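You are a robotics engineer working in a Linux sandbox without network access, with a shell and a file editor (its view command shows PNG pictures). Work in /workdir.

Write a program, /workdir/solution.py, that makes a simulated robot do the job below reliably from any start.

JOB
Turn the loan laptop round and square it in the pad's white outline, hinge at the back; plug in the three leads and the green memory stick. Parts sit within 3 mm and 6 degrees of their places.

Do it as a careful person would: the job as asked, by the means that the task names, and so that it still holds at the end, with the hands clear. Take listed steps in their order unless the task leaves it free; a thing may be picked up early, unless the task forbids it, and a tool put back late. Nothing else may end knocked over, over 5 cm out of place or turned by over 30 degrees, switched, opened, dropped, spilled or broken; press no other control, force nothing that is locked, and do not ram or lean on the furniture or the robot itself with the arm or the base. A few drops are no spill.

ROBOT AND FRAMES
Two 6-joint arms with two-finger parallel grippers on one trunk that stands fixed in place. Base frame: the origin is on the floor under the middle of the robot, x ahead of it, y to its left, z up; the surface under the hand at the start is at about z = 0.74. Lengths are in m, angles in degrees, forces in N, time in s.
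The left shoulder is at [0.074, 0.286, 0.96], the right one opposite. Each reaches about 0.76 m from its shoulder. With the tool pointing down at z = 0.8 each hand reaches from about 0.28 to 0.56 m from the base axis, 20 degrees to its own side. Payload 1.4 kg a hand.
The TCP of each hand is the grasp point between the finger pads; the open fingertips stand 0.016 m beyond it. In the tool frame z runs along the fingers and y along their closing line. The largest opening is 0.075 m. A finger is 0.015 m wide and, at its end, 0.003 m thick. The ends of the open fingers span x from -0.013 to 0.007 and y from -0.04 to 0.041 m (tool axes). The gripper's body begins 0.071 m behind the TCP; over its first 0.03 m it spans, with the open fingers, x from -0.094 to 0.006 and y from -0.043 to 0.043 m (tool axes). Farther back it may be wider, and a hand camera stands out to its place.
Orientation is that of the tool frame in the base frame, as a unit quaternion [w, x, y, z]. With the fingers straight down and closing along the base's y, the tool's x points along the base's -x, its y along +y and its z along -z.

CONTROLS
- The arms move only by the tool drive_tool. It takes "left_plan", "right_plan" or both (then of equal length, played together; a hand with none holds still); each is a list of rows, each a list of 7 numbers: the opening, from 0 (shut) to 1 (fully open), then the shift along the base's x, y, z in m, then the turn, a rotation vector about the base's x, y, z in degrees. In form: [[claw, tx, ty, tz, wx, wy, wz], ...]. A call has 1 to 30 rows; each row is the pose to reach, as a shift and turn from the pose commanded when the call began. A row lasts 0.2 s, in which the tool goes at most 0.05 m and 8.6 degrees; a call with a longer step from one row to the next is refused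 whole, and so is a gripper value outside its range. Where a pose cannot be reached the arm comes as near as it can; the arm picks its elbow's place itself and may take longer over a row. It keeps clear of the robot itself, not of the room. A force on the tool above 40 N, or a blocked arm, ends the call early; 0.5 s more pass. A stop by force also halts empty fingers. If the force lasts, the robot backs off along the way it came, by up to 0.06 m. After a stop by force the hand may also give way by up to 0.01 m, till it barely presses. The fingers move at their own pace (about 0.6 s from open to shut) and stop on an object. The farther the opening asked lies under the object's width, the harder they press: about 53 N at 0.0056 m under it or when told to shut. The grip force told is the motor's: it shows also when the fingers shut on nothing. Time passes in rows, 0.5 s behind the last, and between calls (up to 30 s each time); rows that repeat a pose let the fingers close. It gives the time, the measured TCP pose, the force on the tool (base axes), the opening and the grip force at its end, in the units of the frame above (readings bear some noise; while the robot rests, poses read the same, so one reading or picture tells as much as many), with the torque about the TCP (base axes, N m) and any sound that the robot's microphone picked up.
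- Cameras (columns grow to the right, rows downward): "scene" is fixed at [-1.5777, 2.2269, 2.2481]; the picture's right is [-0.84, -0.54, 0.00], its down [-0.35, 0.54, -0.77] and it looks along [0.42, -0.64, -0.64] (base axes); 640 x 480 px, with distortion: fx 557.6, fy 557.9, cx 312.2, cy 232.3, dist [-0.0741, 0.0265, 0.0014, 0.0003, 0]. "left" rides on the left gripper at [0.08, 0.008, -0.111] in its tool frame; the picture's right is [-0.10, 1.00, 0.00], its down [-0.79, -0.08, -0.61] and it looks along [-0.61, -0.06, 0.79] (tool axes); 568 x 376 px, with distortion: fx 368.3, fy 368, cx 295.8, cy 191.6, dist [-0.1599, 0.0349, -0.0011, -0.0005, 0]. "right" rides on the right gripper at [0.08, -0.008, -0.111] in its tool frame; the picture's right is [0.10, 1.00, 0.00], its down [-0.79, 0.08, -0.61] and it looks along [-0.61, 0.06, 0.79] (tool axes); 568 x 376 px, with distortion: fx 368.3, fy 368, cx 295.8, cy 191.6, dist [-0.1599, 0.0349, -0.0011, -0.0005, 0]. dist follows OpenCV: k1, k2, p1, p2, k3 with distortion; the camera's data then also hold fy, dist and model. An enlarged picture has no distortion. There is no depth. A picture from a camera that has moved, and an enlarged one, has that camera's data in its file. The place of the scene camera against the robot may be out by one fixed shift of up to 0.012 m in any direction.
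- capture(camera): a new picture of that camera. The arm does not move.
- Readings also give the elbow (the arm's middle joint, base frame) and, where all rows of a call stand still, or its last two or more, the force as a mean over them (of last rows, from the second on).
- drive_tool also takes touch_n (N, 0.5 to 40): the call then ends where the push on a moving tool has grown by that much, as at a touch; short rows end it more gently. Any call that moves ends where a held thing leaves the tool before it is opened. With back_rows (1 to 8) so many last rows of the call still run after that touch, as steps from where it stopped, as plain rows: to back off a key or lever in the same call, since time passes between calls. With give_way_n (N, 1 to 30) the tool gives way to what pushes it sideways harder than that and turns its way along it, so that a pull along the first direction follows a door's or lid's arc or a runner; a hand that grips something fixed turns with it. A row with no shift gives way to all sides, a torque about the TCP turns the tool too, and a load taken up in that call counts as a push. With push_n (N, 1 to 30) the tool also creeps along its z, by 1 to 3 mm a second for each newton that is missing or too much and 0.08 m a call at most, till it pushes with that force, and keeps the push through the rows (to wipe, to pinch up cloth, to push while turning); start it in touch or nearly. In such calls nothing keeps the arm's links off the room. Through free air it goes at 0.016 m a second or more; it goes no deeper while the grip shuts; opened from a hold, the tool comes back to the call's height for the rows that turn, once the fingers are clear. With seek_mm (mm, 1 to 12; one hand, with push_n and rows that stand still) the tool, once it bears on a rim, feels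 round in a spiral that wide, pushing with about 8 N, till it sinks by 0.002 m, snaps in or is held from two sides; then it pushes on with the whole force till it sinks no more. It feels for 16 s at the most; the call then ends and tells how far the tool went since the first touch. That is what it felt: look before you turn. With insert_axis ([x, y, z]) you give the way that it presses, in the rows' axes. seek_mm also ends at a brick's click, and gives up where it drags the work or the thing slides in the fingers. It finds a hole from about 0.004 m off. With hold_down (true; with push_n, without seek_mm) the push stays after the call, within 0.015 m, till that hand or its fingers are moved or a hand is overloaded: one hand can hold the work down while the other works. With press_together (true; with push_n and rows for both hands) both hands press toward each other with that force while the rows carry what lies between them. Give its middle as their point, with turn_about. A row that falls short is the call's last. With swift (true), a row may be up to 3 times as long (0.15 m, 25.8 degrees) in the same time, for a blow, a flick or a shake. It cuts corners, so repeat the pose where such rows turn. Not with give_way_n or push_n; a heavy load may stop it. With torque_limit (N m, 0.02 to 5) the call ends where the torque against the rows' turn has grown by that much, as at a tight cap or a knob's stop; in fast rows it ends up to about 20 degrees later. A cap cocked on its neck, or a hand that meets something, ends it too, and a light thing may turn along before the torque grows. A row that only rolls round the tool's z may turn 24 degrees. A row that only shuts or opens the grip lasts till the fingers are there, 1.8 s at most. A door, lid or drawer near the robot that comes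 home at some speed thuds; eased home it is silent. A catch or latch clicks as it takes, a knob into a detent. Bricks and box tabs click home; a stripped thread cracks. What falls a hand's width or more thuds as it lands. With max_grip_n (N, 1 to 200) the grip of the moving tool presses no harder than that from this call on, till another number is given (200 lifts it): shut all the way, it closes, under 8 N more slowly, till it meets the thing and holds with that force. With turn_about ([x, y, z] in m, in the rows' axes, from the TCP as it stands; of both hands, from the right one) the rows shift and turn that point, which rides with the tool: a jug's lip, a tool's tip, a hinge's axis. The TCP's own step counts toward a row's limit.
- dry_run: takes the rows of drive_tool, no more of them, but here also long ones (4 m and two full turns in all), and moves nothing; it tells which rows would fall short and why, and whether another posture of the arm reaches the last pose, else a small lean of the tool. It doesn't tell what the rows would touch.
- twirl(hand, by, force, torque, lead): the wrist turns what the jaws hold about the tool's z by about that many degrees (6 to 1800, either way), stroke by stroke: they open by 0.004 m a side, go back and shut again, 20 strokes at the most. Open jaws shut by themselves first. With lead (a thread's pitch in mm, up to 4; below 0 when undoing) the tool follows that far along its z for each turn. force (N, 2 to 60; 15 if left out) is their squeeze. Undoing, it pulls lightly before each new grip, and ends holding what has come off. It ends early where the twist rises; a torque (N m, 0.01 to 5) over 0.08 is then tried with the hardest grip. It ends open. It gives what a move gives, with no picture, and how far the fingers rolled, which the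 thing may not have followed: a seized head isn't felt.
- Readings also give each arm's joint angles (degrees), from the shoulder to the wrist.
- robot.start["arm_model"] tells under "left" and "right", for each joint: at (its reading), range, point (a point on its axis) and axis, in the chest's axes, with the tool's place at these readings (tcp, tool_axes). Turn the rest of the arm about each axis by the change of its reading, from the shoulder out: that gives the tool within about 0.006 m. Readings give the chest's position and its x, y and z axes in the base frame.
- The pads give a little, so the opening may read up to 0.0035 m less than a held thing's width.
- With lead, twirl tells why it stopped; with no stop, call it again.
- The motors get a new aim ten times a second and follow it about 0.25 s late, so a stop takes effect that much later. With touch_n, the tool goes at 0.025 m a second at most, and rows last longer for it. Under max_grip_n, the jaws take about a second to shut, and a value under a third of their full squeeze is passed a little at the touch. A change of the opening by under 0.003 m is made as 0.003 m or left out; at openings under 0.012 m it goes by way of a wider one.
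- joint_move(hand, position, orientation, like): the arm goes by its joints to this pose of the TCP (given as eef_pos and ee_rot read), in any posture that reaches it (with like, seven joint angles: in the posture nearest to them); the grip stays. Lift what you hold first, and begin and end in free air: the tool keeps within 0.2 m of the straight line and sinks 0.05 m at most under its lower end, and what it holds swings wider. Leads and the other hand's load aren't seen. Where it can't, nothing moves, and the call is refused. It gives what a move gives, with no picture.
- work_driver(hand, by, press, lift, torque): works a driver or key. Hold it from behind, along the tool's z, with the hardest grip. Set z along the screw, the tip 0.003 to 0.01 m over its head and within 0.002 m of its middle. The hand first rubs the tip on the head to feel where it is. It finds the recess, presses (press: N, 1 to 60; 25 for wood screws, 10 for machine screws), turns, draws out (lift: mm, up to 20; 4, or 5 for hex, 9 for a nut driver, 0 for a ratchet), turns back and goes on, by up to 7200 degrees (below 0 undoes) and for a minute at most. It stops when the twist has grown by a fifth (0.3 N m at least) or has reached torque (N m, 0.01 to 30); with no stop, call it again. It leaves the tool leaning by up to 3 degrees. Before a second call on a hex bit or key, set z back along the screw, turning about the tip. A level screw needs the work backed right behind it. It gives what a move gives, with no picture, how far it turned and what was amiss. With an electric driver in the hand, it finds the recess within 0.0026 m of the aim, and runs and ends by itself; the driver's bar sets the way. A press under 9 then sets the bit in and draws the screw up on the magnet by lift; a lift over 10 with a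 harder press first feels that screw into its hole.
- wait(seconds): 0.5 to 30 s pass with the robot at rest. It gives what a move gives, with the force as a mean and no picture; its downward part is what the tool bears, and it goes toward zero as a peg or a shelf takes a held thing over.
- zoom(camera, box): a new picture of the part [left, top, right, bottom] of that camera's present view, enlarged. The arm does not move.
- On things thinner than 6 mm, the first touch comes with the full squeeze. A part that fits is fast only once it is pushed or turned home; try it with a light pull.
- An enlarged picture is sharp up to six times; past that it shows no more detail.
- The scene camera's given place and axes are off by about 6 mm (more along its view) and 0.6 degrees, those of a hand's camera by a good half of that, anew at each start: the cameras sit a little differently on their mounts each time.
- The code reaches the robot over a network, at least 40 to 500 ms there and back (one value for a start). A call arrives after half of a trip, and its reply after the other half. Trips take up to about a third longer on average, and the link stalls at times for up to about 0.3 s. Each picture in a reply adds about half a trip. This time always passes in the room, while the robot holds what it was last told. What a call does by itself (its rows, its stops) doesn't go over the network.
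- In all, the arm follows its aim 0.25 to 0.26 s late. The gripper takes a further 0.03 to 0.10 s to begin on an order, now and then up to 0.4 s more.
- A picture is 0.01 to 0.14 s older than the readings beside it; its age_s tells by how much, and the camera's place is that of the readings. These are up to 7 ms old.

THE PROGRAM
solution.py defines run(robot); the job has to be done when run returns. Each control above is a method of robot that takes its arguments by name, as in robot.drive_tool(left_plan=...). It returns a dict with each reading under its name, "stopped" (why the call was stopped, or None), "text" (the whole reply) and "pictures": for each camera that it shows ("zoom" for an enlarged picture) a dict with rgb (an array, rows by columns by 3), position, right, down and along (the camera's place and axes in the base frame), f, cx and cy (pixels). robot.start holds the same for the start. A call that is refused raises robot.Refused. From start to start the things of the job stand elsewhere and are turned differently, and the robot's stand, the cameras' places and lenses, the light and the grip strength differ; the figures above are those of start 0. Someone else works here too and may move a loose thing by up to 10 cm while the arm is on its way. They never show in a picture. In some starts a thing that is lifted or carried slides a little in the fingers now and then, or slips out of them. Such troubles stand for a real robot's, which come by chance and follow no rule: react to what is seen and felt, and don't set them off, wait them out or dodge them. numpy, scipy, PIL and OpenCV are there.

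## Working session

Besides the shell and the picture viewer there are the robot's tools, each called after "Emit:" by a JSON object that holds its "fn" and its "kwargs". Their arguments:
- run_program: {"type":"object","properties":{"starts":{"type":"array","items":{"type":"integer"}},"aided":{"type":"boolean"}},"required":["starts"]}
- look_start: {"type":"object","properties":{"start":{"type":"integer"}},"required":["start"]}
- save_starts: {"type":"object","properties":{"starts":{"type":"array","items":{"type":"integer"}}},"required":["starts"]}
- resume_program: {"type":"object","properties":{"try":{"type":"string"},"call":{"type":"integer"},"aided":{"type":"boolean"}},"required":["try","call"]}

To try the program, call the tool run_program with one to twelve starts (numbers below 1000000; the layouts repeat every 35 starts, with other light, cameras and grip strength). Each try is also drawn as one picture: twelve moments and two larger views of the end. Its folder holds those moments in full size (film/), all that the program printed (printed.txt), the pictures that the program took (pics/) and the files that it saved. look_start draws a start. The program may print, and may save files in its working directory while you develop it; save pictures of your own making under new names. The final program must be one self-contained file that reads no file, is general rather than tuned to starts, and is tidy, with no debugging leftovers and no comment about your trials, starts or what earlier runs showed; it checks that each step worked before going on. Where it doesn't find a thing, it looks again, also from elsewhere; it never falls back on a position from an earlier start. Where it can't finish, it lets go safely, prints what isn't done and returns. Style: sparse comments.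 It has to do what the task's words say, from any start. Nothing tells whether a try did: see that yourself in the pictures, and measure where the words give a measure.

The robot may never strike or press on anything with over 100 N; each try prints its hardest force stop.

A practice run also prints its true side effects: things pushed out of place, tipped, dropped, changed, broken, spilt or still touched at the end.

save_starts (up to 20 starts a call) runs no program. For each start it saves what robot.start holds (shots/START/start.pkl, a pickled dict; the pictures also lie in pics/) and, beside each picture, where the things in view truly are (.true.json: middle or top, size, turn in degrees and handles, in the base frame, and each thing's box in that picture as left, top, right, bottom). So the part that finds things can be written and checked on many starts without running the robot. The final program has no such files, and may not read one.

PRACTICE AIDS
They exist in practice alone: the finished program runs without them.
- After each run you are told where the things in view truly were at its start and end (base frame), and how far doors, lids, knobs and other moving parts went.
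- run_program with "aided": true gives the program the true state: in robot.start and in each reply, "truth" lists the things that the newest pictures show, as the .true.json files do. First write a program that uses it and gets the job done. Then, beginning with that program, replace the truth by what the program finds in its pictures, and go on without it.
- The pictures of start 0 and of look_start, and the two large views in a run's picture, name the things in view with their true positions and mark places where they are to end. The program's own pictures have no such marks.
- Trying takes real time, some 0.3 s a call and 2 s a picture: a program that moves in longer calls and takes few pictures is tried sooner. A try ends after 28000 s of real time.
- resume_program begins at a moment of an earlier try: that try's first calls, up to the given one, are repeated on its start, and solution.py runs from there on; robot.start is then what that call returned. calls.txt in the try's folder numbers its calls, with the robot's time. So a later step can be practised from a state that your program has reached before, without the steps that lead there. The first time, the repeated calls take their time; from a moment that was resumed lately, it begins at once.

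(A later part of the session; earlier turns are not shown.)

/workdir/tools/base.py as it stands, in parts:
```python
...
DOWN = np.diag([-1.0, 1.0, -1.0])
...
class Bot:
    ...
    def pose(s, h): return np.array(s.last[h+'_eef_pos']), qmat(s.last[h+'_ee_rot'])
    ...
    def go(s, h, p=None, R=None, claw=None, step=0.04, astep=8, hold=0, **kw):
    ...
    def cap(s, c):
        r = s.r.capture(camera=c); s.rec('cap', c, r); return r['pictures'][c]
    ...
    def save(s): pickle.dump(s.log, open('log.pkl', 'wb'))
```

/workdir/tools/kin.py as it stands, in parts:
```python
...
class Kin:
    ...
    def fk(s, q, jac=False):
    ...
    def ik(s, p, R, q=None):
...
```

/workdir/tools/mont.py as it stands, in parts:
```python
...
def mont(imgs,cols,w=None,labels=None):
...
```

View /workdir/view/m.png

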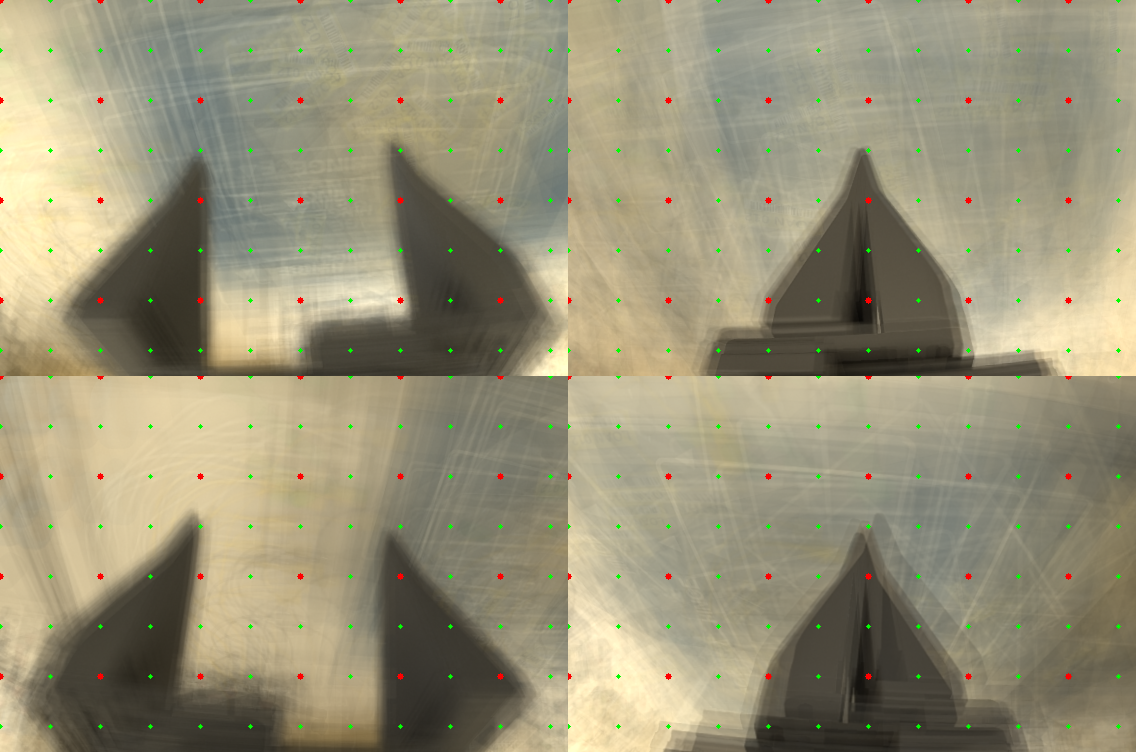

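```bash
cd /workdir; cat > tools/vis.py <<'E'
import numpy as np, cv2
from scipy.spatial.transform import Rotation as Rot
from scipy.ndimage import map_coordinates, gaussian_filter1d
def rmat(v): return Rot.from_rotvec(v).as_matrix()
def rvec(R): return Rot.from_matrix(R).as_rotvec()
def rz(a): c, s = np.cos(a), np.sin(a); return np.array([[c,-s,0],[s,c,0],[0,0,1]])
G = dict(px0=-0.19, px1=0.21, py0=-0.235, py1=0.40, ox=0.117, oy=0.168, lx=0.1105, ly=0.1615, top=0.0265, fil=0.004, bot=0.001, front=0.0, back=0.0, zt=0.0)
def disk(r): return cv2.getStructuringElement(cv2.MORPH_ELLIPSE, (2*r+1, 2*r+1))
def hand_mask(hand, c, shape):
    a = [(293-93*c,148+4*c), (298-86*c,170), (298-86*c,376), (150-40*c,376), (195-133*c,300), (272-95*c,195)]
    b = [(297+96*c,148-8*c), (292+98*c,170), (300+112*c,376), (420+100*c,376), (402+158*c,320), (385+135*c,272-17*c), (315+105*c,192-22*c)]
    m = np.zeros(shape, np.uint8)
    for q in (a, b):
        q = np.array(q, float)
        if hand == 'right': q[:, 0] = 588-q[:, 0]
        cv2.fillPoly(m, [q.round().astype(np.int32)], 1)
    m[318:, int(130-130*c):int(490+80*c)] = 1
    return cv2.dilate(m, disk(15)) > 0
class View:
    def __init__(s, pic, hand, claw):
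        s.hand = hand
        s.rgb = pic['rgb'].astype(np.float32)
        s.f = np.array([pic['f'], pic.get('fy', pic['f'])]); s.c = np.array([pic['cx'], pic['cy']])
        s.dist = np.array(pic.get('dist', np.zeros(5)), float)
        s.p0 = np.array(pic['position'], float)
        s.R0 = Rot.from_matrix(np.column_stack([pic['right'], pic['down'], pic['along']])).as_matrix()
        s.p, s.R = s.p0.copy(), s.R0.copy()
        s.free = ~hand_mask(hand, claw, s.rgb.shape[:2])
        s.free[:3] = s.free[-3:] = s.free[:, :3] = s.free[:, -3:] = False
        a = cv2.GaussianBlur(s.rgb, (0, 0), 1.2)+1
        s.hue = np.log(a[..., 2]/a[..., 0])
        ok = s.free & (a[..., 1] > 25)
        h = s.hue[ok]; t = -0.03
        for _ in range(4):
            lo = np.median(h[(h < t) & (h > t-0.45)]); hi = h[(h > t) & (h < t+0.45)]
            hi = np.median(hi) if len(hi) > 2000 else lo+0.48
            t = np.clip((lo+hi)/2, -0.2, 0.15)
        s.grey, s.padhue = lo, hi
        s.blue = ok & (s.hue > t+0.04) & (s.hue < hi+0.3)
        s.warm = s.rgb[..., 0]-s.rgb[..., 2]*np.exp(-hi)
        s.lum = s.rgb.mean(2)
    def proj(s, P, p=None, R=None):
        Q = (np.asarray(P)-(s.p if p is None else p))@(s.R if R is None else R)
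        z = np.maximum(Q[..., 2], 1e-3)
        x, y = Q[..., 0]/z, Q[..., 1]/z
        k1, k2, p1, p2, k3 = s.dist; r2 = np.minimum(x*x+y*y, 2.0)
        k = 1+r2*(k1+r2*(k2+r2*k3))
        return np.stack([x*k+2*p1*x*y+p2*(r2+2*x*x), y*k+p1*(r2+2*y*y)+2*p2*x*y], -1)*s.f+s.c
    def rays(s, uv):
        d = (np.asarray(uv, float)-s.c)/s.f; x, y = d[..., 0].copy(), d[..., 1].copy()
        k1, k2, p1, p2, k3 = s.dist
        for _ in range(10):
            r2 = x*x+y*y; k = 1+r2*(k1+r2*(k2+r2*k3))
            x, y = (d[..., 0]-2*p1*x*y-p2*(r2+2*x*x))/k, (d[..., 1]-p1*(r2+2*y*y)-2*p2*x*y)/k
        return np.stack([x, y, np.ones_like(x)], -1)
    def ground(s, uv, z=0.0):
        r = s.rays(uv)@s.R.T
        return s.p+r*((z-s.p[2])/np.minimum(r[..., 2], -0.02))[..., None]
    def at(s, img, uv):
        return map_coordinates(img, [uv[..., 1], uv[..., 0]], order=1, cval=0.0)
    def inside(s, mask, uv):
        u = np.round(uv).astype(int); h, w = mask.shape
        ok = (u[..., 0] >= 0) & (u[..., 0] < w) & (u[..., 1] >= 0) & (u[..., 1] < h)
        return ok & mask[u[..., 1].clip(0, h-1), u[..., 0].clip(0, w-1)]

def pad_marks(v):
    """Sample pixels on the white line, on the rim of the blue, and inside the blue."""
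    blue = cv2.morphologyEx(v.blue.astype(np.uint8), cv2.MORPH_OPEN, disk(1))
    n, lab, st, _ = cv2.connectedComponentsWithStats(blue)
    blue = (st[:, 4] > 150)[lab] & (lab > 0)
    full = cv2.morphologyEx(blue.astype(np.uint8), cv2.MORPH_CLOSE, disk(8))
    red = cv2.GaussianBlur(v.rgb[..., 0], (0, 0), 0.8)
    hat = cv2.morphologyEx(red, cv2.MORPH_TOPHAT, disk(8))
    line = (full > 0) & (hat > 0.45*(red-hat)+8) & v.free
    soft = cv2.GaussianBlur(full.astype(np.float32), (0, 0), 2.5)
    gy, gx = np.gradient(soft)
    rim = (full > cv2.erode(full, disk(1))) & (cv2.erode(v.free.astype(np.uint8), disk(5), borderValue=0) > 0)
    def pick(m, n):
        y, x = np.nonzero(m); k = np.linspace(0, len(x)-1, min(n, len(x))).astype(int)
        return np.column_stack([x[k], y[k]])
    e = pick(rim, 300); g = -np.column_stack([gx[e[:, 1], e[:, 0]], gy[e[:, 1], e[:, 0]]])
    g /= np.linalg.norm(g, axis=1)[:, None]+1e-9
    return pick(line, 200), e, g, pick(blue, 300)

def find_pad(v, span, tilt):
    """Coarse camera pose in the pad frame, searched round the present one."""
    line, rim, out, blue = pad_marks(v)
    if len(blue) < 100: return 0.0
    rays = v.rays(np.vstack([line, rim, rim+2*out, blue])); n1, n2 = len(line), len(rim)
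    ox, oy = G['ox'], G['oy']; lo = np.array([G['px0'], G['py0']]); hi = np.array([G['px1'], G['py1']])
    p0, R0 = v.p.copy(), v.R.copy()
    def flat(x):
        r = rays@(rmat(x[3:])@R0).T; p = p0+x[:3]
        g = p[:2]+r[:, :2]*(p[2]/np.maximum(-r[:, 2:], 0.05))
        d = g[n1+n2:n1+2*n2]-g[n1:n1+n2]
        e = g[n1:n1+n2]; w = np.linalg.norm(np.c_[g-p[:2], np.full(len(g), p[2])], axis=1)**2/p[2]
        return g[:n1], e, g[n1+2*n2:], w
    def sides(x):
        R = rmat(x[3:])@R0; p = p0+x[:3]
        def gr(uv):
            r = v.rays(uv)@R.T; return r[:, :2]/np.maximum(-r[:, 2:], 0.05)
        t = gr(rim+out[:, ::-1]*[1, -1])-gr(rim); o = gr(rim+out)-gr(rim)
        n = t[:, ::-1]*[1, -1]; n *= np.sign((n*o).sum(1))[:, None]; n /= np.linalg.norm(n, axis=1)[:, None]+1e-12
        ax = np.abs(n).argmax(1); c = n[np.arange(n2), ax]
        return ax, np.where(c > 0, hi[ax], lo[ax]), np.abs(c) > 0.92
    ax, at, ok = sides(np.zeros(6)); k = np.arange(n2)
    def dists(l, e, b, sh):
        q = np.abs(l+sh[..., None, :])-[ox, oy]
        dl = np.where(q.max(-1) > 0, np.linalg.norm(np.maximum(q, 0), axis=-1), q.max(-1))
        e = e+sh[..., None, :]
        de = e[..., k, ax]-at
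        far = np.maximum(lo-e, e-hi)[..., k, 1-ax] > 0.03
        de = np.where(ok & ~far, de, 1.0)
        b = b+sh[..., None, :]
        return dl, de, np.maximum(np.maximum(lo-b, b-hi).max(-1), 0)
    def score(d, s):
        return (1.5/(1+(d[0]/s)**2)).sum(-1)+(1/(1+(d[1]/s)**2)).sum(-1)+(2/(1+(d[2]/s)**2)-2).sum(-1)
    g = np.arange(-span, span+1e-6, 0.02); shifts = np.stack(np.meshgrid(g, g), -1).reshape(-1, 2)
    cands = []
    for w in [np.zeros(3)]+[s*tilt*e for e in np.eye(3) for s in (-1, 1)]:
        l, e, b, _ = flat(np.r_[0, 0, 0, w])
        sc = score(dists(l, e, b[::3], shifts), 0.02)
        for _ in range(2):
            i = sc.argmax(); cands.append(np.r_[shifts[i], 0, w])
            sc[np.linalg.norm(shifts-shifts[i], axis=1) < 0.05] = -1e9
    sig = np.array([span, span, 0.012, tilt, tilt, tilt]); best = None
    def res(x): return np.concatenate(dists(*flat(x)[:3], np.zeros(2)))
    for x in cands:
        for s in (0.025, 0.02, 0.015, 0.01, 0.007, 0.005, 0.004, 0.003):
            r = res(x); J = np.column_stack([(res(x+1e-5*e)-r)/1e-5 for e in np.eye(6)])
            w = 0.05/(1+(r/s)**2)**2/s**2*(np.abs(J).max(1) < 50)
            x = x-np.linalg.solve(J.T@(J*w[:, None])+np.diag(sig**-2), J.T@(w*r)+x/sig**2)
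        sc = score(dists(*flat(x)[:3], np.zeros(2)), 0.004)-3*((x/sig)[2:]**2).sum()
        if best is None or sc > best[0]: best = sc, x
    sc, x = best
    v.p, v.R = p0+x[:3], rmat(x[3:])@R0
    return sc

def seg(a, b, n, step=0.006):
    a, b = np.array(a, float), np.array(b, float); k = max(2, int(np.linalg.norm(b-a)/step))
    P = a+(b-a)*((np.arange(k)+0.5)/k)[:, None]
    return P, np.tile((b-a)/np.linalg.norm(b-a), (k, 1)), np.tile(np.array(n, float), (k, 1))
def rect(x0, x1, y0, y1, z, m, step=0.006):
    return [seg((x0, y0+m, z), (x0, y1-m, z), (-1, 0, 0), step), seg((x1, y0+m, z), (x1, y1-m, z), (1, 0, 0), step),
            seg((x0+m, y0, z), (x1-m, y0, z), (0, -1, 0), step), seg((x0+m, y1, z), (x1-m, y1, z), (0, 1, 0), step)]
def cat(parts): return [np.vstack(x) for x in zip(*parts)]
def place(lap, P): return P@rz(lap[2]).T+[lap[0], lap[1], 0]
def hidden(v, P, lap, m=0.006):
    c = (v.p-[lap[0], lap[1], 0])@rz(lap[2]); Q = (P-[lap[0], lap[1], 0])@rz(lap[2])
    d = c-Q; d[np.abs(d) < 1e-9] = 1e-9
    a = (np.array([-G['lx']-m, -G['ly']-m, -0.01])-Q)/d; b = (np.array([G['lx']+m, G['ly']+m, G['top']])-Q)/d
    return np.maximum(np.minimum(a, b).max(1), 0) < np.maximum(a, b).min(1)
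def probe(v, P, T, N, img, reach, ridge=False):
    """Strongest falling edge (or bright ridge) across each model point, as an offset in pixels."""
    uv = v.proj(P); t = v.proj(P+1e-4*T)-uv; t /= np.linalg.norm(t, axis=1)[:, None]+1e-12
    n = t[:, ::-1]*[1, -1]; k = ((v.proj(P+1e-4*N)-uv)*n).sum(1)/1e-4
    n *= np.sign(k)[:, None]; k = np.abs(k)
    m = 12; o = np.arange(-2*reach-2*m, 2*reach+2*m+1)/2
    S = uv[:, None]+o[None, :, None]*n[:, None]
    prof = sum(v.at(img, S+j*t[:, None]) for j in (-2, -1, 0, 1, 2))/5
    if ridge:
        sg = np.clip(0.004*k*0.45, 1.2, 5); resp = np.zeros_like(prof)
        for lo, hi, q in ((0, 1.6, 1.3), (1.6, 2.6, 2.1), (2.6, 3.8, 3.2), (3.8, 9, 4.5)):
            i = (sg > lo) & (sg <= hi)
            resp[i] = -gaussian_filter1d(prof[i], 2*q, axis=1, order=2, mode='nearest')*(2*q)**2*2
    else:
        resp = -gaussian_filter1d(prof, 2.2, axis=1, order=1, mode='nearest')*5.5
    w = np.where(np.abs(o) <= reach, 1-0.4*(o/reach)**2, 0)
    i = (resp*w).argmax(1).clip(1, len(o)-2); r = np.arange(len(P))
    for _ in range(2):
        i = (i+(resp[r, i+1] > resp[r, i])*1-(resp[r, i-1] > resp[r, i])*1).clip(1, len(o)-2)
    a, b, c = resp[r, i-1], resp[r, i], resp[r, i+1]
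    off = o[i]+0.25*(c-a)/np.maximum(2*b-a-c, 1e-6)
    hit = uv+off[:, None]*n
    seen = v.inside(v.free, uv) & (((P-v.p)@v.R[:, 2]) > 0.03)
    ok = seen & (b >= a) & (b >= c) & (np.abs(off) < reach) & v.inside(v.free, hit+3*n) & v.inside(v.free, hit-3*n)
    return hit, n, k, b, ok, seen
def laptop_rim(cam):
    """Silhouette of the shut laptop from a camera at cam (laptop frame)."""
    a = np.linspace(0, np.pi/2, 8); f = G['fil']
    prof = np.vstack([[0, G['bot']], np.column_stack([f*np.cos(a)-f, G['top']-f+f*np.sin(a)])]); parts = []
    for ax, sg in ((0, -1), (0, 1), (1, -1), (1, 1)):
        half, other = (G['lx'], G['ly'])[::1-2*ax]; c = cam[ax]*sg
        pr = prof.copy()
        if ax == 0: pr[1:, 0] += G['back'] if sg > 0 else G['front']
        i = ((half+pr[:, 0]-c)/(cam[2]-pr[:, 1])).argmax()
        spans = [(-other+0.012, other-0.012)]
        if (ax, sg) == (0, 1) and i > 0: spans = [(-other+0.01, -0.135), (0.135, other-0.01)]
        for u0, u1 in spans:
            p0, p1, n = np.zeros((3, 3)); p0[ax] = p1[ax] = sg*(half+pr[i, 0]); p0[1-ax], p1[1-ax] = u0, u1
            p0[2] = p1[2] = pr[i, 1]; n[ax] = sg
            parts.append(seg(p0, p1, n))
    return cat(parts)
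def model(v, lap):
    M = {'pad': cat(rect(G['px0'], G['px1'], G['py0'], G['py1'], G['zt'], 0.01, 0.008)), 'line': cat(rect(-G['ox'], G['ox'], -G['oy'], G['oy'], 0, 0.012, 0.005))}
    if lap is not None:
        M['rim'] = laptop_rim((v.p-[lap[0], lap[1], 0])@rz(lap[2]))
    return M
def match(v, lap, reach):
    out = {}
    level = np.median(v.lum[v.blue])
    for name, (P, T, N) in model(v, lap).items():
        W = P
        if name == 'rim': W, T, N = place(lap, P), T@rz(lap[2]).T, N@rz(lap[2]).T
        if name == 'pad':
            hit, n, k, b, ok, seen = probe(v, W, T, -N, v.warm, reach)
            ok &= (b > 0.2*level) & v.inside(v.blue, hit+5*n)
        elif name == 'line':
            hit, n, k, b, ok, seen = probe(v, W, T, N, v.lum, reach, True)
            d = (0.003*k+4)[:, None]*n
            ok &= (b > 0.25*level) & (v.inside(v.blue, hit+d) | v.inside(v.blue, hit-d))
        else:
            hit, n, k, b, ok, seen = probe(v, W, T, N, v.warm, reach)
            ok &= (b > 0.12*level) & v.inside(v.blue, hit+4*n)
        if name != 'rim' and lap is not None:
            vis = ~hidden(v, W, lap, 0.003); ok &= vis; seen &= vis
        out[name] = dict(P=P, ok=ok, seen=seen, hit=hit, n=n, k=k)
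    return out
def fit(v, lap, sig_cam, sig_lap, reaches=(12, 8, 5, 3, 3)):
    p0, R0 = v.p.copy(), v.R.copy(); lap0 = None if lap is None else np.array(lap, float)
    sig = np.r_[sig_cam, sig_lap]; x = np.zeros(9)
    for reach in reaches:
        M = match(v, lap, reach)
        def res(x):
            R = rmat(x[3:6])@R0; r = []
            for name, m in M.items():
                P = m['P'][m['ok']]
                if name not in ('pad', 'line'): P = place(lap0+x[6:], P)
                r.append(((v.proj(P, p0+x[:3], R)-m['hit'][m['ok']])*m['n'][m['ok']]).sum(1))
            return np.concatenate(r)
        for _ in range(3):
            r = res(x); J = np.column_stack([(res(x+1e-6*e)-r)/1e-6 for e in np.eye(9)])
            s = reach/3.5; w = 0.3/(1+(r/s)**2)**2/s**2
            H = J.T@(J*w[:, None])+np.diag(sig**-2.0)
            x = x-np.linalg.solve(H, J.T@(w*r)+x/sig**2)
        v.p, v.R = p0+x[:3], rmat(x[3:6])@R0
        if lap is not None: lap = lap0+x[6:]
    r = res(x); i = 0
    for m in M.values():
        n = m['ok'].sum(); m['r'] = r[i:i+n]; i += n
    return lap, M, np.linalg.inv(H)
def draw(v, lap, M, z=1):
    im = (255*(v.rgb[:, :, ::-1]/255)**0.7).astype(np.uint8).copy()
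    im = cv2.resize(im, None, fx=z, fy=z, interpolation=cv2.INTER_CUBIC)
    for name, m in M.items():
        P = m['P'] if name in ('pad', 'line') else place(lap, m['P'])
        good = m['ok'].copy(); good[good] = np.abs(m['r']) < 1.5
        for u, g, s in zip(v.proj(P), good, m['seen']):
            if s: cv2.circle(im, tuple(np.round(((u+0.5)*z-0.5)*16).astype(int)), 14, (0, 255, 0) if g else (0, 0, 255), -1, cv2.LINE_AA, 4)
    return im[::-1, ::-1].copy()
E
cat > /tmp/t.py <<'E'
import sys,time;sys.path.insert(0,'tools')
from vis import *; from mont import *; import pickle
np.set_printoptions(precision=1,suppress=True,linewidth=200)
ims=[]
log=pickle.load(open('runs/006_start18/log.pkl','rb'))
for l in log:
    if l['what']!='cap':continue
    h=l['hand'];v=View(l['res']['pictures'][h],h,0); v.p=v.p-[0.42,0.19,0.741]
    t=time.time();sc=find_pad(v,0.12,0.06)
    lap,M,C=fit(v,None,[0.01]*3+[0.03]*3,[1]*3)
    print(h,round(sc),(v.p0-v.p)*1000,np.degrees(rvec(v.R@v.R0.T)),round(time.time()-t,1),[(k,int(m['ok'].sum()),np.median(np.abs(m['r'])).round(2)) for k,m in M.items()])
    ims.append(draw(v,lap,M))
cv2.imwrite('view/m.png',mont(ims[:12],4,426))
E
python3 /tmp/t.py 2>&1 | sed 's/np.float64//g'
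```

```text
left 221 [379.2 151.4 737.9] [-1.7 -1.2  1.8] 0.2 [('pad', 1, (0.03)), ('line', 92, (0.03))]
left 244 [347.4 148.6 736.6] [-2.3  2.5  1.5] 0.3 [('pad', 37, (0.09)), ('line', 66, (0.15))]
left 297 [363.1 150.5 755.5] [-2.7  1.4  1.4] 0.2 [('pad', 28, (0.14)), ('line', 101, (0.11))]
left 269 [389.5 148.  743.6] [-2.2  0.8  1. ] 0.3 [('pad', 10, (0.16)), ('line', 39, (0.02))]
left 250 [373.  162.  728.5] [ 3.  -1.5  1.9] 0.2 [('pad', 49, (0.05)), ('line', 17, (0.1))]
left 284 [371.7 166.8 757.3] [1.7 1.1 3.6] 0.3 [('pad', 47, (0.08)), ('line', 12, (0.44))]
left 250 [353.9 175.3 757.1] [2.7 2.7 0.7] 0.2 [('pad', 24, (1.23)), ('line', 38, (0.63))]
left 325 [337.9 128.1 737.5] [-1.8  5.5  1.8] 0.3 [('pad', 91, (0.08)), ('line', 71, (0.07))]
left 194 [384.1 152.6 748.9] [-2.5  0.2  1.2] 0.2 [('pad', 60, (0.05)), ('line', 22, (0.36))]
left 299 [348.1 133.8 752.6] [-1.8  3.   1.7] 0.2 [('pad', 46, (0.04)), ('line', 56, (0.04))]
left 214 [340.5 157.1 746.1] [-0.9  5.1  2.3] 0.3 [('pad', 54, (0.11)), ('line', 58, (0.94))]
right 293 [361.5 144.1 743.6] [ 0.7  2.5 -1.2] 0.3 [('pad', 86, (0.09)), ('line', 48, (1.29))]
right 222 [385.8 148.3 758.9] [ 0.2 -0.3 -0.9] 0.2 [('pad', 129, (0.09)), ('line', 1, (1.44))]
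right 277 [323.2 133.5 738.4] [-1.9  6.8 -0.1] 0.3 [('pad', 57, (0.15)), ('line', 77, (0.36))]
right 273 [392.5 139.2 754.5] [-0.3 -0.6 -1.4] 0.2 [('pad', 107, (0.04)), ('line', 41, (0.09))]
right 284 [347.8 138.9 739.1] [-2.3  3.   1.5] 0.3 [('pad', 41, (0.18)), ('line', 104, (0.38))]
right 346 [359.6 149.5 735.3] [-1.   2.5 -0.5] 0.2 [('pad', 74, (0.19)), ('line', 82, (0.44))]
right 256 [384.1 134.1 756.3] [ 0.4  0.4 -0.5] 0.3 [('pad', 95, (0.06)), ('line', 71, (0.4))]
right 328 [352.6 154.8 736.5] [-0.5  2.2  0.3] 0.2 [('pad', 75, (0.08)), ('line', 42, (1.0))]
right 302 [352.4 144.4 750.2] [ 0.3  1.9 -0.1] 0.2 [('pad', 30, (0.06)), ('line', 72, (0.22))]
```

View /workdir/view/m.png

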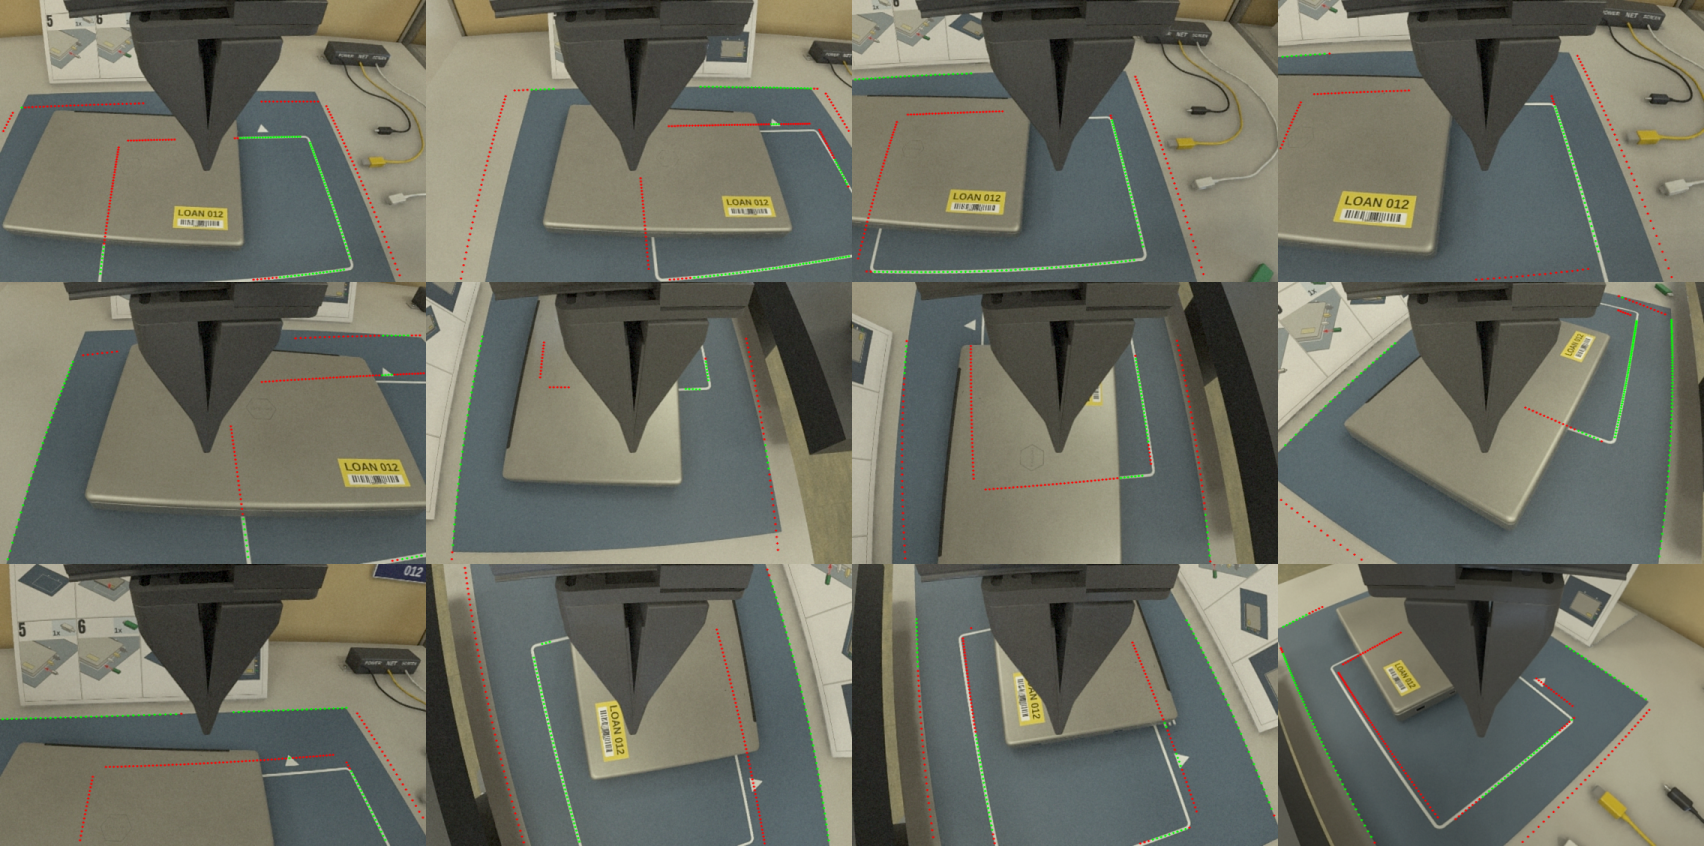

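```bash
cd /workdir; cat > tools/ba.py <<'E'
import sys,time;sys.path.insert(0,'tools')
from vis import *; from mont import *; import pickle,vis
np.set_printoptions(precision=1,suppress=True,linewidth=200)
def truelap(T):
    T={t['name']:t for t in T}; L=T['loan laptop']; l=T['loan laptop lid']
    h=np.array(l['pivot'])-np.array(L['centre']); a=np.degrees(np.arctan2(h[1],h[0]))
    y=L['yaw']+90; y=y+180*np.round((a-y)/180)
    return np.array([L['centre'][0],L['centre'][1],np.radians(y)])
def load(run):
    log=pickle.load(open(run+'/log.pkl','rb')); V=[];L=None
    for l in log:
        if l['what']=='go': last=l['res']
        if l['what']!='cap':continue
        h=l['hand'];v=View(l['res']['pictures'][h],h,last[h+'_finger_gap']/0.075); v.read=last; v.cmd=l['cmd'][h]; V.append(v)
        try: L=truelap(l['res']['truth'])
        except Exception: pass
    return V,L
def ba(V,lap,keys,reaches,sg=0.03):
    nk=len(keys); n=len(V); g0=np.array([G[k] for k in keys])
    for reach in reaches:
        H=np.zeros((nk+3+6*n,)*2); B=np.zeros(len(H)); Ms=[]
        org=np.mean([v.p0-v.p for v in V],0)
        for i,v in enumerate(V):
            M=match(v,lap,reach); Ms.append(M)
            base={k:len(m['P']) for k,m in M.items()}
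            def res(x):
                old=dict(G)
                for k,d in zip(keys,x): G[k]+=d
                mod=model(v,lap); G.update(old); r=[]
                for name,m in M.items():
                    P=mod[name][0]
                    if P.shape!=m['P'].shape or np.abs(P-m['P']).max()>1e-4: P=m['P']
                    P=P[m['ok']]
                    if name not in('pad','line'): P=place(lap+x[nk:nk+3],P)
                    r.append(((v.proj(P,v.p+x[-6:-3],rmat(x[-3:])@v.R)-m['hit'][m['ok']])*m['n'][m['ok']]).sum(1))
                return np.concatenate(r)
            x=np.zeros(nk+9); r=res(x); J=np.column_stack([(res(1e-6*e)-r)/1e-6 for e in np.eye(len(x))])
            s=reach/3.; w=0.3/(1+(r/s)**2)**2/s**2
            idx=np.r_[np.arange(nk+3),nk+3+6*i+np.arange(6)]
            H[np.ix_(idx,idx)]+=J.T@(J*w[:,None]); B[idx]+=J.T@(w*r)
            sig=np.array([0.012]*3+[0.05]*3); e=np.r_[v.p-(v.p0-org),rvec(v.R@v.R0.T)]
            H[idx[-6:],idx[-6:]]+=sig**-2; B[idx[-6:]]+=e/sig**2
            j=0
            for m in M.values(): c=m['ok'].sum(); m['r']=r[j:j+c]; j+=c
        H[np.arange(nk+3),np.arange(nk+3)]+=sg**-2
        d=-np.linalg.solve(H,B)
        for k,e in zip(keys,d): G[k]+=e
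        if lap is not None: lap=lap+d[nk:nk+3]
        for i,v in enumerate(V):
            e=d[nk+3+6*i:][:6]; v.p=v.p+e[:3]; v.R=rmat(e[3:])@v.R
    return lap,Ms
E
cat > /tmp/t.py <<'E'
from ba import *
G.update(px0=-0.18,px1=0.22,py0=-0.215,py1=0.38)
V,L=load('runs/006_start18')
org=np.array([0.37,0.15,0.741])
for it in range(3):
    for v in V: v.p=v.p0-org; v.R=v.R0.copy(); find_pad(v,0.04,0.04)
    lap,Ms=ba(V,None,['px0','px1','py0','py1','oy'],[30,30,20,20,14,10,6,4,3])
    org=np.median([v.p0-v.p for v in V],0); print(org*1000,{k:round(float(x),4) for k,x in G.items()})
lap=L-[org[0],org[1],0]
lap,Ms=ba(V,lap,['px0','px1','py0','py1','oy','ox'],[20,20,14,10,6,4,3,3,3])
print(lap*1000,{k:round(float(x),4) for k,x in G.items()})
for v,M in zip(V,Ms): print(v.hand,(v.p0-v.p)*1000,np.degrees(rvec(v.R@v.R0.T)),[(k,int(m['ok'].sum()),float(np.median(np.abs(m['r'])).round(2))) for k,m in M.items()])
cv2.imwrite('view/m.png',mont([draw(v,lap,M) for v,M in zip(V,Ms)][:16:2],4,426))
E
PYTHONPATH=tools python3 /tmp/t.py 2>&1 | sed 's/np.float64//g'
```

```text
Traceback (most recent call last):
  File "/tmp/t.py", line 1, in <module>
    from ba import *
  File "/workdir/tools/ba.py", line 2, in <module>
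    from vis import *; from mont import *; import pickle,vis
    ^^^^^^^^^^^^^^^^^
  File "/workdir/tools/vis.py", line 1, in <module>
    import numpy as np, cv2
ModuleNotFoundError: No module named 'cv2'
```

```bash
cd /workdir; echo $PYTHONPATH; cat > py <<'E'
#!/bin/bash
cd /workdir; OMP_NUM_THREADS=1 OPENBLAS_NUM_THREADS=1 PYTHONPATH=$PYTHONPATH:/workdir/tools python3 "$@" 2>&1 | sed 's/np.float64//g;s/np.float32//g;s/np.int64//g'
E
chmod +x py; ./py /tmp/t.py
```

```text
numpy/_core/fromnumeric.py:3860: RuntimeWarning: Mean of empty slice.
  return _methods._mean(a, axis=axis, dtype=dtype,
numpy/_core/_methods.py:144: RuntimeWarning: invalid value encountered in scalar divide
  ret = ret.dtype.type(ret / rcount)
[374.1 143.4 741.2] {'px0': -0.1815, 'px1': 0.2418, 'py0': -0.2273, 'py1': 0.3789, 'ox': 0.117, 'oy': 0.1687, 'lx': 0.1105, 'ly': 0.1615, 'top': 0.0265, 'fil': 0.004, 'bot': 0.001, 'front': 0.0, 'back': 0.0, 'zt': 0.0}
[374.1 143.4 741.2] {'px0': -0.1815, 'px1': 0.2418, 'py0': -0.2273, 'py1': 0.3789, 'ox': 0.117, 'oy': 0.1687, 'lx': 0.1105, 'ly': 0.1615, 'top': 0.0265, 'fil': 0.004, 'bot': 0.001, 'front': 0.0, 'back': 0.0, 'zt': 0.0}
[374.1 143.4 741.2] {'px0': -0.1815, 'px1': 0.2418, 'py0': -0.2273, 'py1': 0.3789, 'ox': 0.117, 'oy': 0.1687, 'lx': 0.1105, 'ly': 0.1615, 'top': 0.0265, 'fil': 0.004, 'bot': 0.001, 'front': 0.0, 'back': 0.0, 'zt': 0.0}
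[ 46.4 136.7 -88.5] {'px0': -0.1804, 'px1': 0.24, 'py0': -0.2262, 'py1': 0.377, 'ox': 0.1162, 'oy': 0.1681, 'lx': 0.1105, 'ly': 0.1615, 'top': 0.0265, 'fil': 0.004, 'bot': 0.001, 'front': 0.0, 'back': 0.0, 'zt': 0.0}
left [373.2 141.9 738.2] [-2.8 -0.5  1.4] [('pad', 98, 0.16), ('line', 91, 0.07), ('rim', 76, 0.28)]
left [374.6 139.8 742. ] [-2.3 -2.1  1.5] [('pad', 97, 0.21), ('line', 95, 0.09), ('rim', 75, 0.29)]
left [373.2 144.4 738. ] [-2.4  0.2  1.5] [('pad', 74, 0.07), ('line', 111, 0.1), ('rim', 31, 0.28)]
left [373.8 145.6 742.1] [-2.5 -0.4  1.5] [('pad', 52, 0.19), ('line', 43, 0.32), ('rim', 19, 0.22)]
left [373.5 140.6 742.8] [-2.1 -2.   1.5] [('pad', 61, 0.08), ('line', 29, 0.14), ('rim', 68, 0.1)]
left [372.9 138.1 743.7] [-2.3 -1.7  1.4] [('pad', 125, 0.07), ('line', 13, 0.11), ('rim', 31, 0.3)]
left [372.6 139.6 744.8] [-2.7 -0.9  1.6] [('pad', 83, 0.08), ('line', 39, 0.03), ('rim', 39, 0.18)]
left [374.6 137.5 743.6] [-1.9 -2.1  1.6] [('pad', 122, 0.1), ('line', 75, 0.06), ('rim', 44, 0.35)]
left [371.5 138.5 738. ] [-3.  -0.4  0.7] [('pad', 88, 0.06), ('line', 41, 0.05), ('rim', 27, 0.08)]
left [372.2 136.9 735.2] [-1.9 -1.5  1.6] [('pad', 90, 0.06), ('line', 76, 0.05), ('rim', 53, 0.19)]
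left [372.5 141.5 733.4] [-2.3 -0.5  1.2] [('pad', 80, 0.06), ('line', 90, 0.03), ('rim', 20, 0.16)]
right [374.1 142.4 745.5] [ 0.1 -1.3 -1. ] [('pad', 121, 0.08), ('line', 126, 0.05), ('rim', 49, 1.09)]
right [374.8 143.3 743.2] [ 0.1 -1.  -1. ] [('pad', 137, 0.04), ('line', 91, 0.04), ('rim', 8, 0.14)]
right [374.3 143.6 743.9] [ 0.1 -1.  -1.1] [('pad', 96, 0.04), ('line', 75, 0.02), ('rim', 8, 0.21)]
right [373.4 145.7 742.8] [-0.3 -0.6 -1.4] [('pad', 113, 0.03), ('line', 123, 0.02), ('rim', 27, 0.14)]
right [373.7 146.1 742.6] [-0.2 -0.7 -1.4] [('pad', 82, 0.09), ('line', 114, 0.02), ('rim', 10, 0.88)]
right [373.8 147.  742.3] [-0.3 -0.6 -1.3] [('pad', 82, 0.05), ('line', 98, 0.03), ('rim', 25, 1.46)]
right [373.6 145.2 742.1] [-0.3 -0.3 -1.2] [('pad', 112, 0.04), ('line', 72, 0.03), ('rim', 51, 1.01)]
right [373.5 144.7 744.2] [-0.  -1.1 -1.2] [('pad', 103, 0.1), ('line', 74, 0.09), ('rim', 0, nan)]
right [372.1 142.3 745.7] [-0.3 -1.4 -0.9] [('pad', 47, 0.03), ('line', 92, 0.03), ('rim', 24, 0.09)]
```

```bash
cd /workdir; cat > /tmp/t.py <<'E'
from ba import *
import warnings; warnings.simplefilter('ignore')
G.update(px0=-0.18,px1=0.24,py0=-0.225,py1=0.375,ox=0.116,oy=0.1675)
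G0=dict(G); out={}
for s in (18,32,1,7,27,22):
    G.update(G0)
    V,L=load(f'runs/006_start{s}')
    for v in V[:3]: v.p=v.p0-[0.44,0.17,0.741]; find_pad(v,0.2,0.04)
    org=np.median([v.p0-v.p for v in V[:3]],0)
    for v in V: v.p=v.p0-org; v.R=v.R0.copy(); find_pad(v,0.02,0.04)
    lap,Ms=ba(V,None,['px0','py0','oy','ox','px1'],[10,6,4,3,3],0.002)
    org=np.median([v.p0-v.p for v in V],0)
    lap=L-[org[0],org[1],0]
    lap,Ms=ba(V,lap,[],[20,20,14,10,6,4,3])
    lap,Ms=ba(V,lap,['px0','py0','px1','oy','ox','lx','ly','top','bot'],[4,3,3,3],0.003)
    print(s,'org',org*1000,'via lap',(L[:2]-lap[:2])*1000,np.degrees(L[2]-lap[2]).round(1),{k:round(float(x)*1000,1) for k,x in G.items()})
    for h in('left','right'):
        E=np.array([np.r_[(v.p0-v.p-np.r_[L[:2]-lap[:2],0.741])*1000,np.degrees(rvec(v.R@v.R0.T))] for v in V if v.hand==h])
        print('  ',h,E.mean(0),E.std(0))
    out[s]=dict(lap=lap,L=L,views=[dict(hand=v.hand,p=v.p,R=v.R,p0=v.p0,R0=v.R0,read={k:x for k,x in v.read.items() if k!='pictures'},cmd=v.cmd) for v in V])
pickle.dump(out,open('view/ba.pkl','wb'))
E
./py /tmp/t.py
```

```text
18 org [373.7 141.9 743.5] via lap [369.8 144.2] 0.0 {'px0': -179.5, 'px1': 239.3, 'py0': -224.8, 'py1': 375.0, 'ox': 115.7, 'oy': 166.9, 'lx': 109.2, 'ly': 160.9, 'top': 26.6, 'fil': 4.0, 'bot': 2.5, 'front': 0.0, 'back': 0.0, 'zt': 0.0}
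   left [ 3.6 -2.5  0.9 -2.3 -1.2  1.4] [0.8 2.3 3.4 0.3 0.8 0.2]
   right [ 4.1 -1.3  3.7 -0.1 -1.  -1.2] [1.1 1.5 1.6 0.2 0.3 0.2]
32 org [471.6 194.1 738. ] via lap [470.  194.8] 0.4 {'px0': -179.8, 'px1': 239.2, 'py0': -225.3, 'py1': 375.0, 'ox': 115.8, 'oy': 167.2, 'lx': 108.9, 'ly': 160.4, 'top': 27.7, 'fil': 4.0, 'bot': 2.0, 'front': 0.0, 'back': 0.0, 'zt': 0.0}
   left [ 0.5 -0.5 -2.8 -0.3  0.5  1.2] [0.8 1.3 1.8 0.3 0.3 0.2]
   right [ 7.5  2.8 -2.6 -2.   0.7 -5.2] [3.2 6.8 1.5 0.1 1.2 0.2]
1 org [371.6 193.8 741.9] via lap [369.4 193.5] -0.4 {'px0': -179.3, 'px1': 239.0, 'py0': -223.3, 'py1': 375.0, 'ox': 115.7, 'oy': 167.3, 'lx': 109.8, 'ly': 160.4, 'top': 26.4, 'fil': 4.0, 'bot': 3.5, 'front': 0.0, 'back': 0.0, 'zt': 0.0}
   left [ 0.8 -1.2 -0.1 -0.3 -0.3  1.4] [1.  1.  0.7 0.3 0.3 0.2]
   right [ 4.2  0.8  8.6  0.2 -0.6 -0.1] [1.3 2.6 1.1 0.2 0.2 0.1]
7 org [468.6 243.8 742. ] via lap [469.3 244.8] -0.2 {'px0': -180.0, 'px1': 239.4, 'py0': -225.3, 'py1': 375.0, 'ox': 116.0, 'oy': 167.3, 'lx': 109.9, 'ly': 161.3, 'top': 26.5, 'fil': 4.0, 'bot': 2.9, 'front': 0.0, 'back': 0.0, 'zt': 0.0}
   left [-1.3  0.   3.4 -0.7  0.4  1.5] [2.5 1.5 2.5 0.6 0.6 0.2]
   right [ 15.7 -11.5  -0.2  -1.4  -3.7  -2.1] [3.9 3.4 4.9 0.3 0.5 0.5]
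27 org [466.9 142.8 738.6] via lap [469.9 145. ] -0.3 {'px0': -179.8, 'px1': 239.4, 'py0': -225.1, 'py1': 375.0, 'ox': 115.7, 'oy': 166.8, 'lx': 110.0, 'ly': 161.8, 'top': 26.3, 'fil': 4.0, 'bot': 3.1, 'front': 0.0, 'back': 0.0, 'zt': 0.0}
   left [-1.2 -3.8  0.3 -1.4  0.  -1.7] [1.9 2.8 2.7 0.6 0.6 0.2]
   right [-5.6  1.2 -3.4 -0.7  0.4 -0.6] [0.9 2.1 0.5 0.2 0.3 0.2]
22 org [371.7 145.3 741. ] via lap [369.9 144.9] -0.3 {'px0': -179.3, 'px1': 239.2, 'py0': -224.8, 'py1': 375.0, 'ox': 115.7, 'oy': 166.8, 'lx': 109.7, 'ly': 160.3, 'top': 26.2, 'fil': 4.0, 'bot': 2.6, 'front': 0.0, 'back': 0.0, 'zt': 0.0}
   left [ 0.6 -0.9  0.5  0.3  0.3 -0.6] [1.3 1.8 0.9 0.4 0.1 0.1]
   right [ 1.3  3.4  0.6 -3.3  1.7 -2.7] [2.1 2.7 1.6 0.2 1.  0.2]
```

```bash
cd /workdir; cat > /tmp/t.py <<'E'
from kin import *; import pickle
np.set_printoptions(precision=2,suppress=True,linewidth=200)
D=pickle.load(open('view/ba.pkl','rb'))
for s,d in D.items():
    st=pickle.load(open(f'shots/{s}/start.pkl','rb'))
    for h in('left','right'):
        K=Kin(st['arm_model'][h],np.array([0,0,0.96])); X=[];Y=[]
        for v in d['views']:
            if v['hand']!=h: continue
            r=v['read']; q=np.array(r[h+'_joint angles'])[K.idx]
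            x,R,J,P=K.fk(q,True); qc,e,m=K.ik(*v['cmd'],q)
            X.append(qc-q); Y.append(-J.T@np.r_[r[h+'_wrist_force'],r[h+'_torque']])
        X=np.array(X);Y=np.array(Y)
        if s==18 and h=='left': print(np.c_[X,Y])
        print(s,h,'kp',np.array([np.polyfit(np.radians(X[:,j]),Y[:,j],1)[0] for j in range(6)]),'corr',np.array([np.corrcoef(X[:,j],Y[:,j])[0,1] for j in range(6)]),'std',X.std(0))
E
./py /tmp/t.py
```

```text
[[-0.01 -0.44  0.5   0.65  0.4  -0.42  0.14  0.24  0.53  0.22 -0.02  0.01]
 [ 0.16  0.69  0.03 -0.32 -0.2  -0.64  0.01  0.16  0.39  0.13 -0.01 -0.03]
 [ 0.32  0.57 -0.83  0.27  0.5   0.91 -0.14 -0.28 -1.27 -0.92 -0.04  0.18]
 [ 0.05  0.53  0.65 -0.56  0.4  -0.36  0.29  0.55  0.29 -0.17 -0.03 -0.02]
 [ 0.31 -0.47 -0.4  -0.22 -0.2  -0.39  0.07 -0.06  0.04  0.1  -0.03 -0.06]
 [-0.36 -1.14 -0.82 -0.34  0.75 -0.92 -0.2  -0.08 -0.11 -0.03  0.21 -0.06]
 [ 0.06  0.98 -1.06  0.74  0.64  1.01  0.39 -0.24 -1.   -0.61  0.21 -0.15]
 [-0.3   1.16 -0.16  0.01 -0.5  -0.81 -0.02  0.1   0.   -0.06 -0.   -0.04]
 [ 0.2   0.57 -0.75  0.78  0.66  0.86  0.17 -0.5  -1.   -0.55 -0.09  0.06]
 [-0.12 -1.18  0.73 -0.62 -1.05  0.67  0.31  0.14  0.82  0.46  0.09 -0.13]
 [ 0.1   0.71 -0.88 -0.02  0.7   0.99 -0.09 -0.25 -1.01 -0.69 -0.13  0.16]]
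18 left kp [  5.21  -3.77  55.5  -25.51  -0.04   2.52] corr [ 0.1  -0.19  0.88 -0.52 -0.    0.33] std [0.21 0.8  0.63 0.49 0.56 0.76]
18 right kp [ 26.42  -7.17  40.48 -25.39   4.1    3.59] corr [ 0.61 -0.42  0.83 -0.57  0.66  0.54] std [0.23 1.05 0.89 0.71 0.7  0.67]
32 left kp [-0.11 -0.29  0.31  0.06 -0.23 -0.02] corr [-0.04 -0.07  0.08  0.01 -0.32 -0.1 ] std [ 3.84  5.42 12.65  3.91  9.55 21.16]
32 right kp [ 88.45 -19.82  70.11 -91.19  12.45   7.14] corr [ 0.76 -0.93  0.94 -0.77  0.91  0.45] std [0.15 1.46 0.91 0.53 0.6  0.53]
1 left kp [-2.34 -2.39 44.73 -9.83  3.35  1.4 ] corr [-0.04 -0.14  0.8  -0.21  0.28  0.28] std [0.23 0.7  0.63 0.48 0.6  0.69]
1 right kp [ 46.31 -11.14  66.98 -33.51   0.22   0.71] corr [ 0.36 -0.63  0.94 -0.48  0.02  0.09] std [0.12 1.11 0.75 0.63 0.58 0.65]
7 left kp [ 3.18 -1.36 43.17  1.29  2.1   2.71] corr [ 0.05 -0.08  0.82  0.02  0.22  0.47] std [0.21 0.97 0.8  0.54 0.59 0.73]
7 right kp [ 30.4  -22.58  58.13 -27.22  10.63   5.16] corr [ 0.6  -0.96  0.89 -0.47  0.97  0.36] std [0.22 1.53 1.15 1.05 0.63 0.44]
27 left kp [-13.62 -12.56  61.45 -32.4    1.45   3.39] corr [-0.17 -0.7   0.91 -0.54  0.21  0.31] std [0.16 1.05 0.71 0.58 0.72 0.52]
27 right kp [ 11.74  -7.02  68.65 -63.21   1.8    4.19] corr [ 0.4  -0.37  0.93 -0.77  0.33  0.44] std [0.23 1.25 0.76 0.53 0.75 0.76]
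22 left kp [-17.16  -4.88  45.05 -37.17   1.54   3.93] corr [-0.31 -0.32  0.9  -0.69  0.18  0.47] std [0.22 0.92 0.82 0.56 0.56 0.66]
22 right kp [  7.89 -10.49  51.47 -10.3   -2.11   1.58] corr [ 0.19 -0.67  0.89 -0.23 -0.33  0.22] std [0.2  0.92 0.76 0.7  0.5  0.59]
```

```bash
cd /workdir; cat > tools/e4.py <<'E'
np.set_printoptions(precision=1,suppress=True,linewidth=200)
def run(robot):
    b = Bot(robot)
    K={h:Kin(robot.start['arm_model'][h],np.array(robot.start['chest position'])) for h in('left','right')}
    def show(tag,h='left'):
        r=b.last; p,R=b.pose(h); q=np.array(r[h+'_joint angles'])[K[h].idx]
        qc=K[h].ik(*b.cmd[h],q)[0]
        T={t['name']:t for t in r['truth']}.get('loan laptop',{})
        print(tag,'t',r['clock'],'p',p*1000,'lag',(p-b.cmd[h][0])*1000,'dq',qc-q,'F',r[h+'_wrist_force'],T.get('centre'),T.get('yaw'),r['stopped'])
    b.go('left',[0.40,0.25,0.85],DOWN,claw=0,hold=3); show('a')
    b.cap('left')
    b.last=robot.wait(seconds=2); show('wait')
    for ax in range(3):
        for d in (2,2,2,2,-2,-2,-2,-2):
            p=b.cmd['left'][0].copy(); p[ax]+=d/1000; b.go('left',p); show(f'{ax} {d}')
    b.go('left',[0.415,0.28,0.80]); show('over')
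    b.go('left',[0.415,0.28,0.79]); show('over')
    for k in range(8):
        p=b.cmd['left'][0].copy(); p[2]-=0.005; b.go('left',p,hold=2); show('press')
        if b.last['left_wrist_force'][2]>22: break
    for k in range(6):
        p=b.cmd['left'][0].copy(); p[1]-=0.01; b.go('left',p,step=0.005,hold=2); show('drag')
    for k in range(4):
        p=b.cmd['left'][0].copy(); p[0]-=0.01; b.go('left',p,step=0.005,hold=2); show('drag')
    p=b.cmd['left'][0].copy(); p[2]=0.85; b.go('left',p); b.cap('left'); show('up')
    T={t['name']:t for t in b.log[-1]['res']['truth']}['loan laptop']; c=T['centre']; print(T)
    b.go('left',[c[0],c[1]+0.19,0.82]); b.go('left',[c[0],c[1]+0.19,0.768]); show('side')
    for k in range(10):
        p=b.cmd['left'][0].copy(); p[1]-=0.005; b.go('left',p,step=0.005,hold=2); show('push')
    p=b.cmd['left'][0].copy(); p[1]+=0.02; b.go('left',p); p[2]=0.9; b.go('left',p); b.cap('left');
    b.save()
E
cat tools/base.py tools/kin.py tools/e4.py > solution.py
```

```text
(no output)
```

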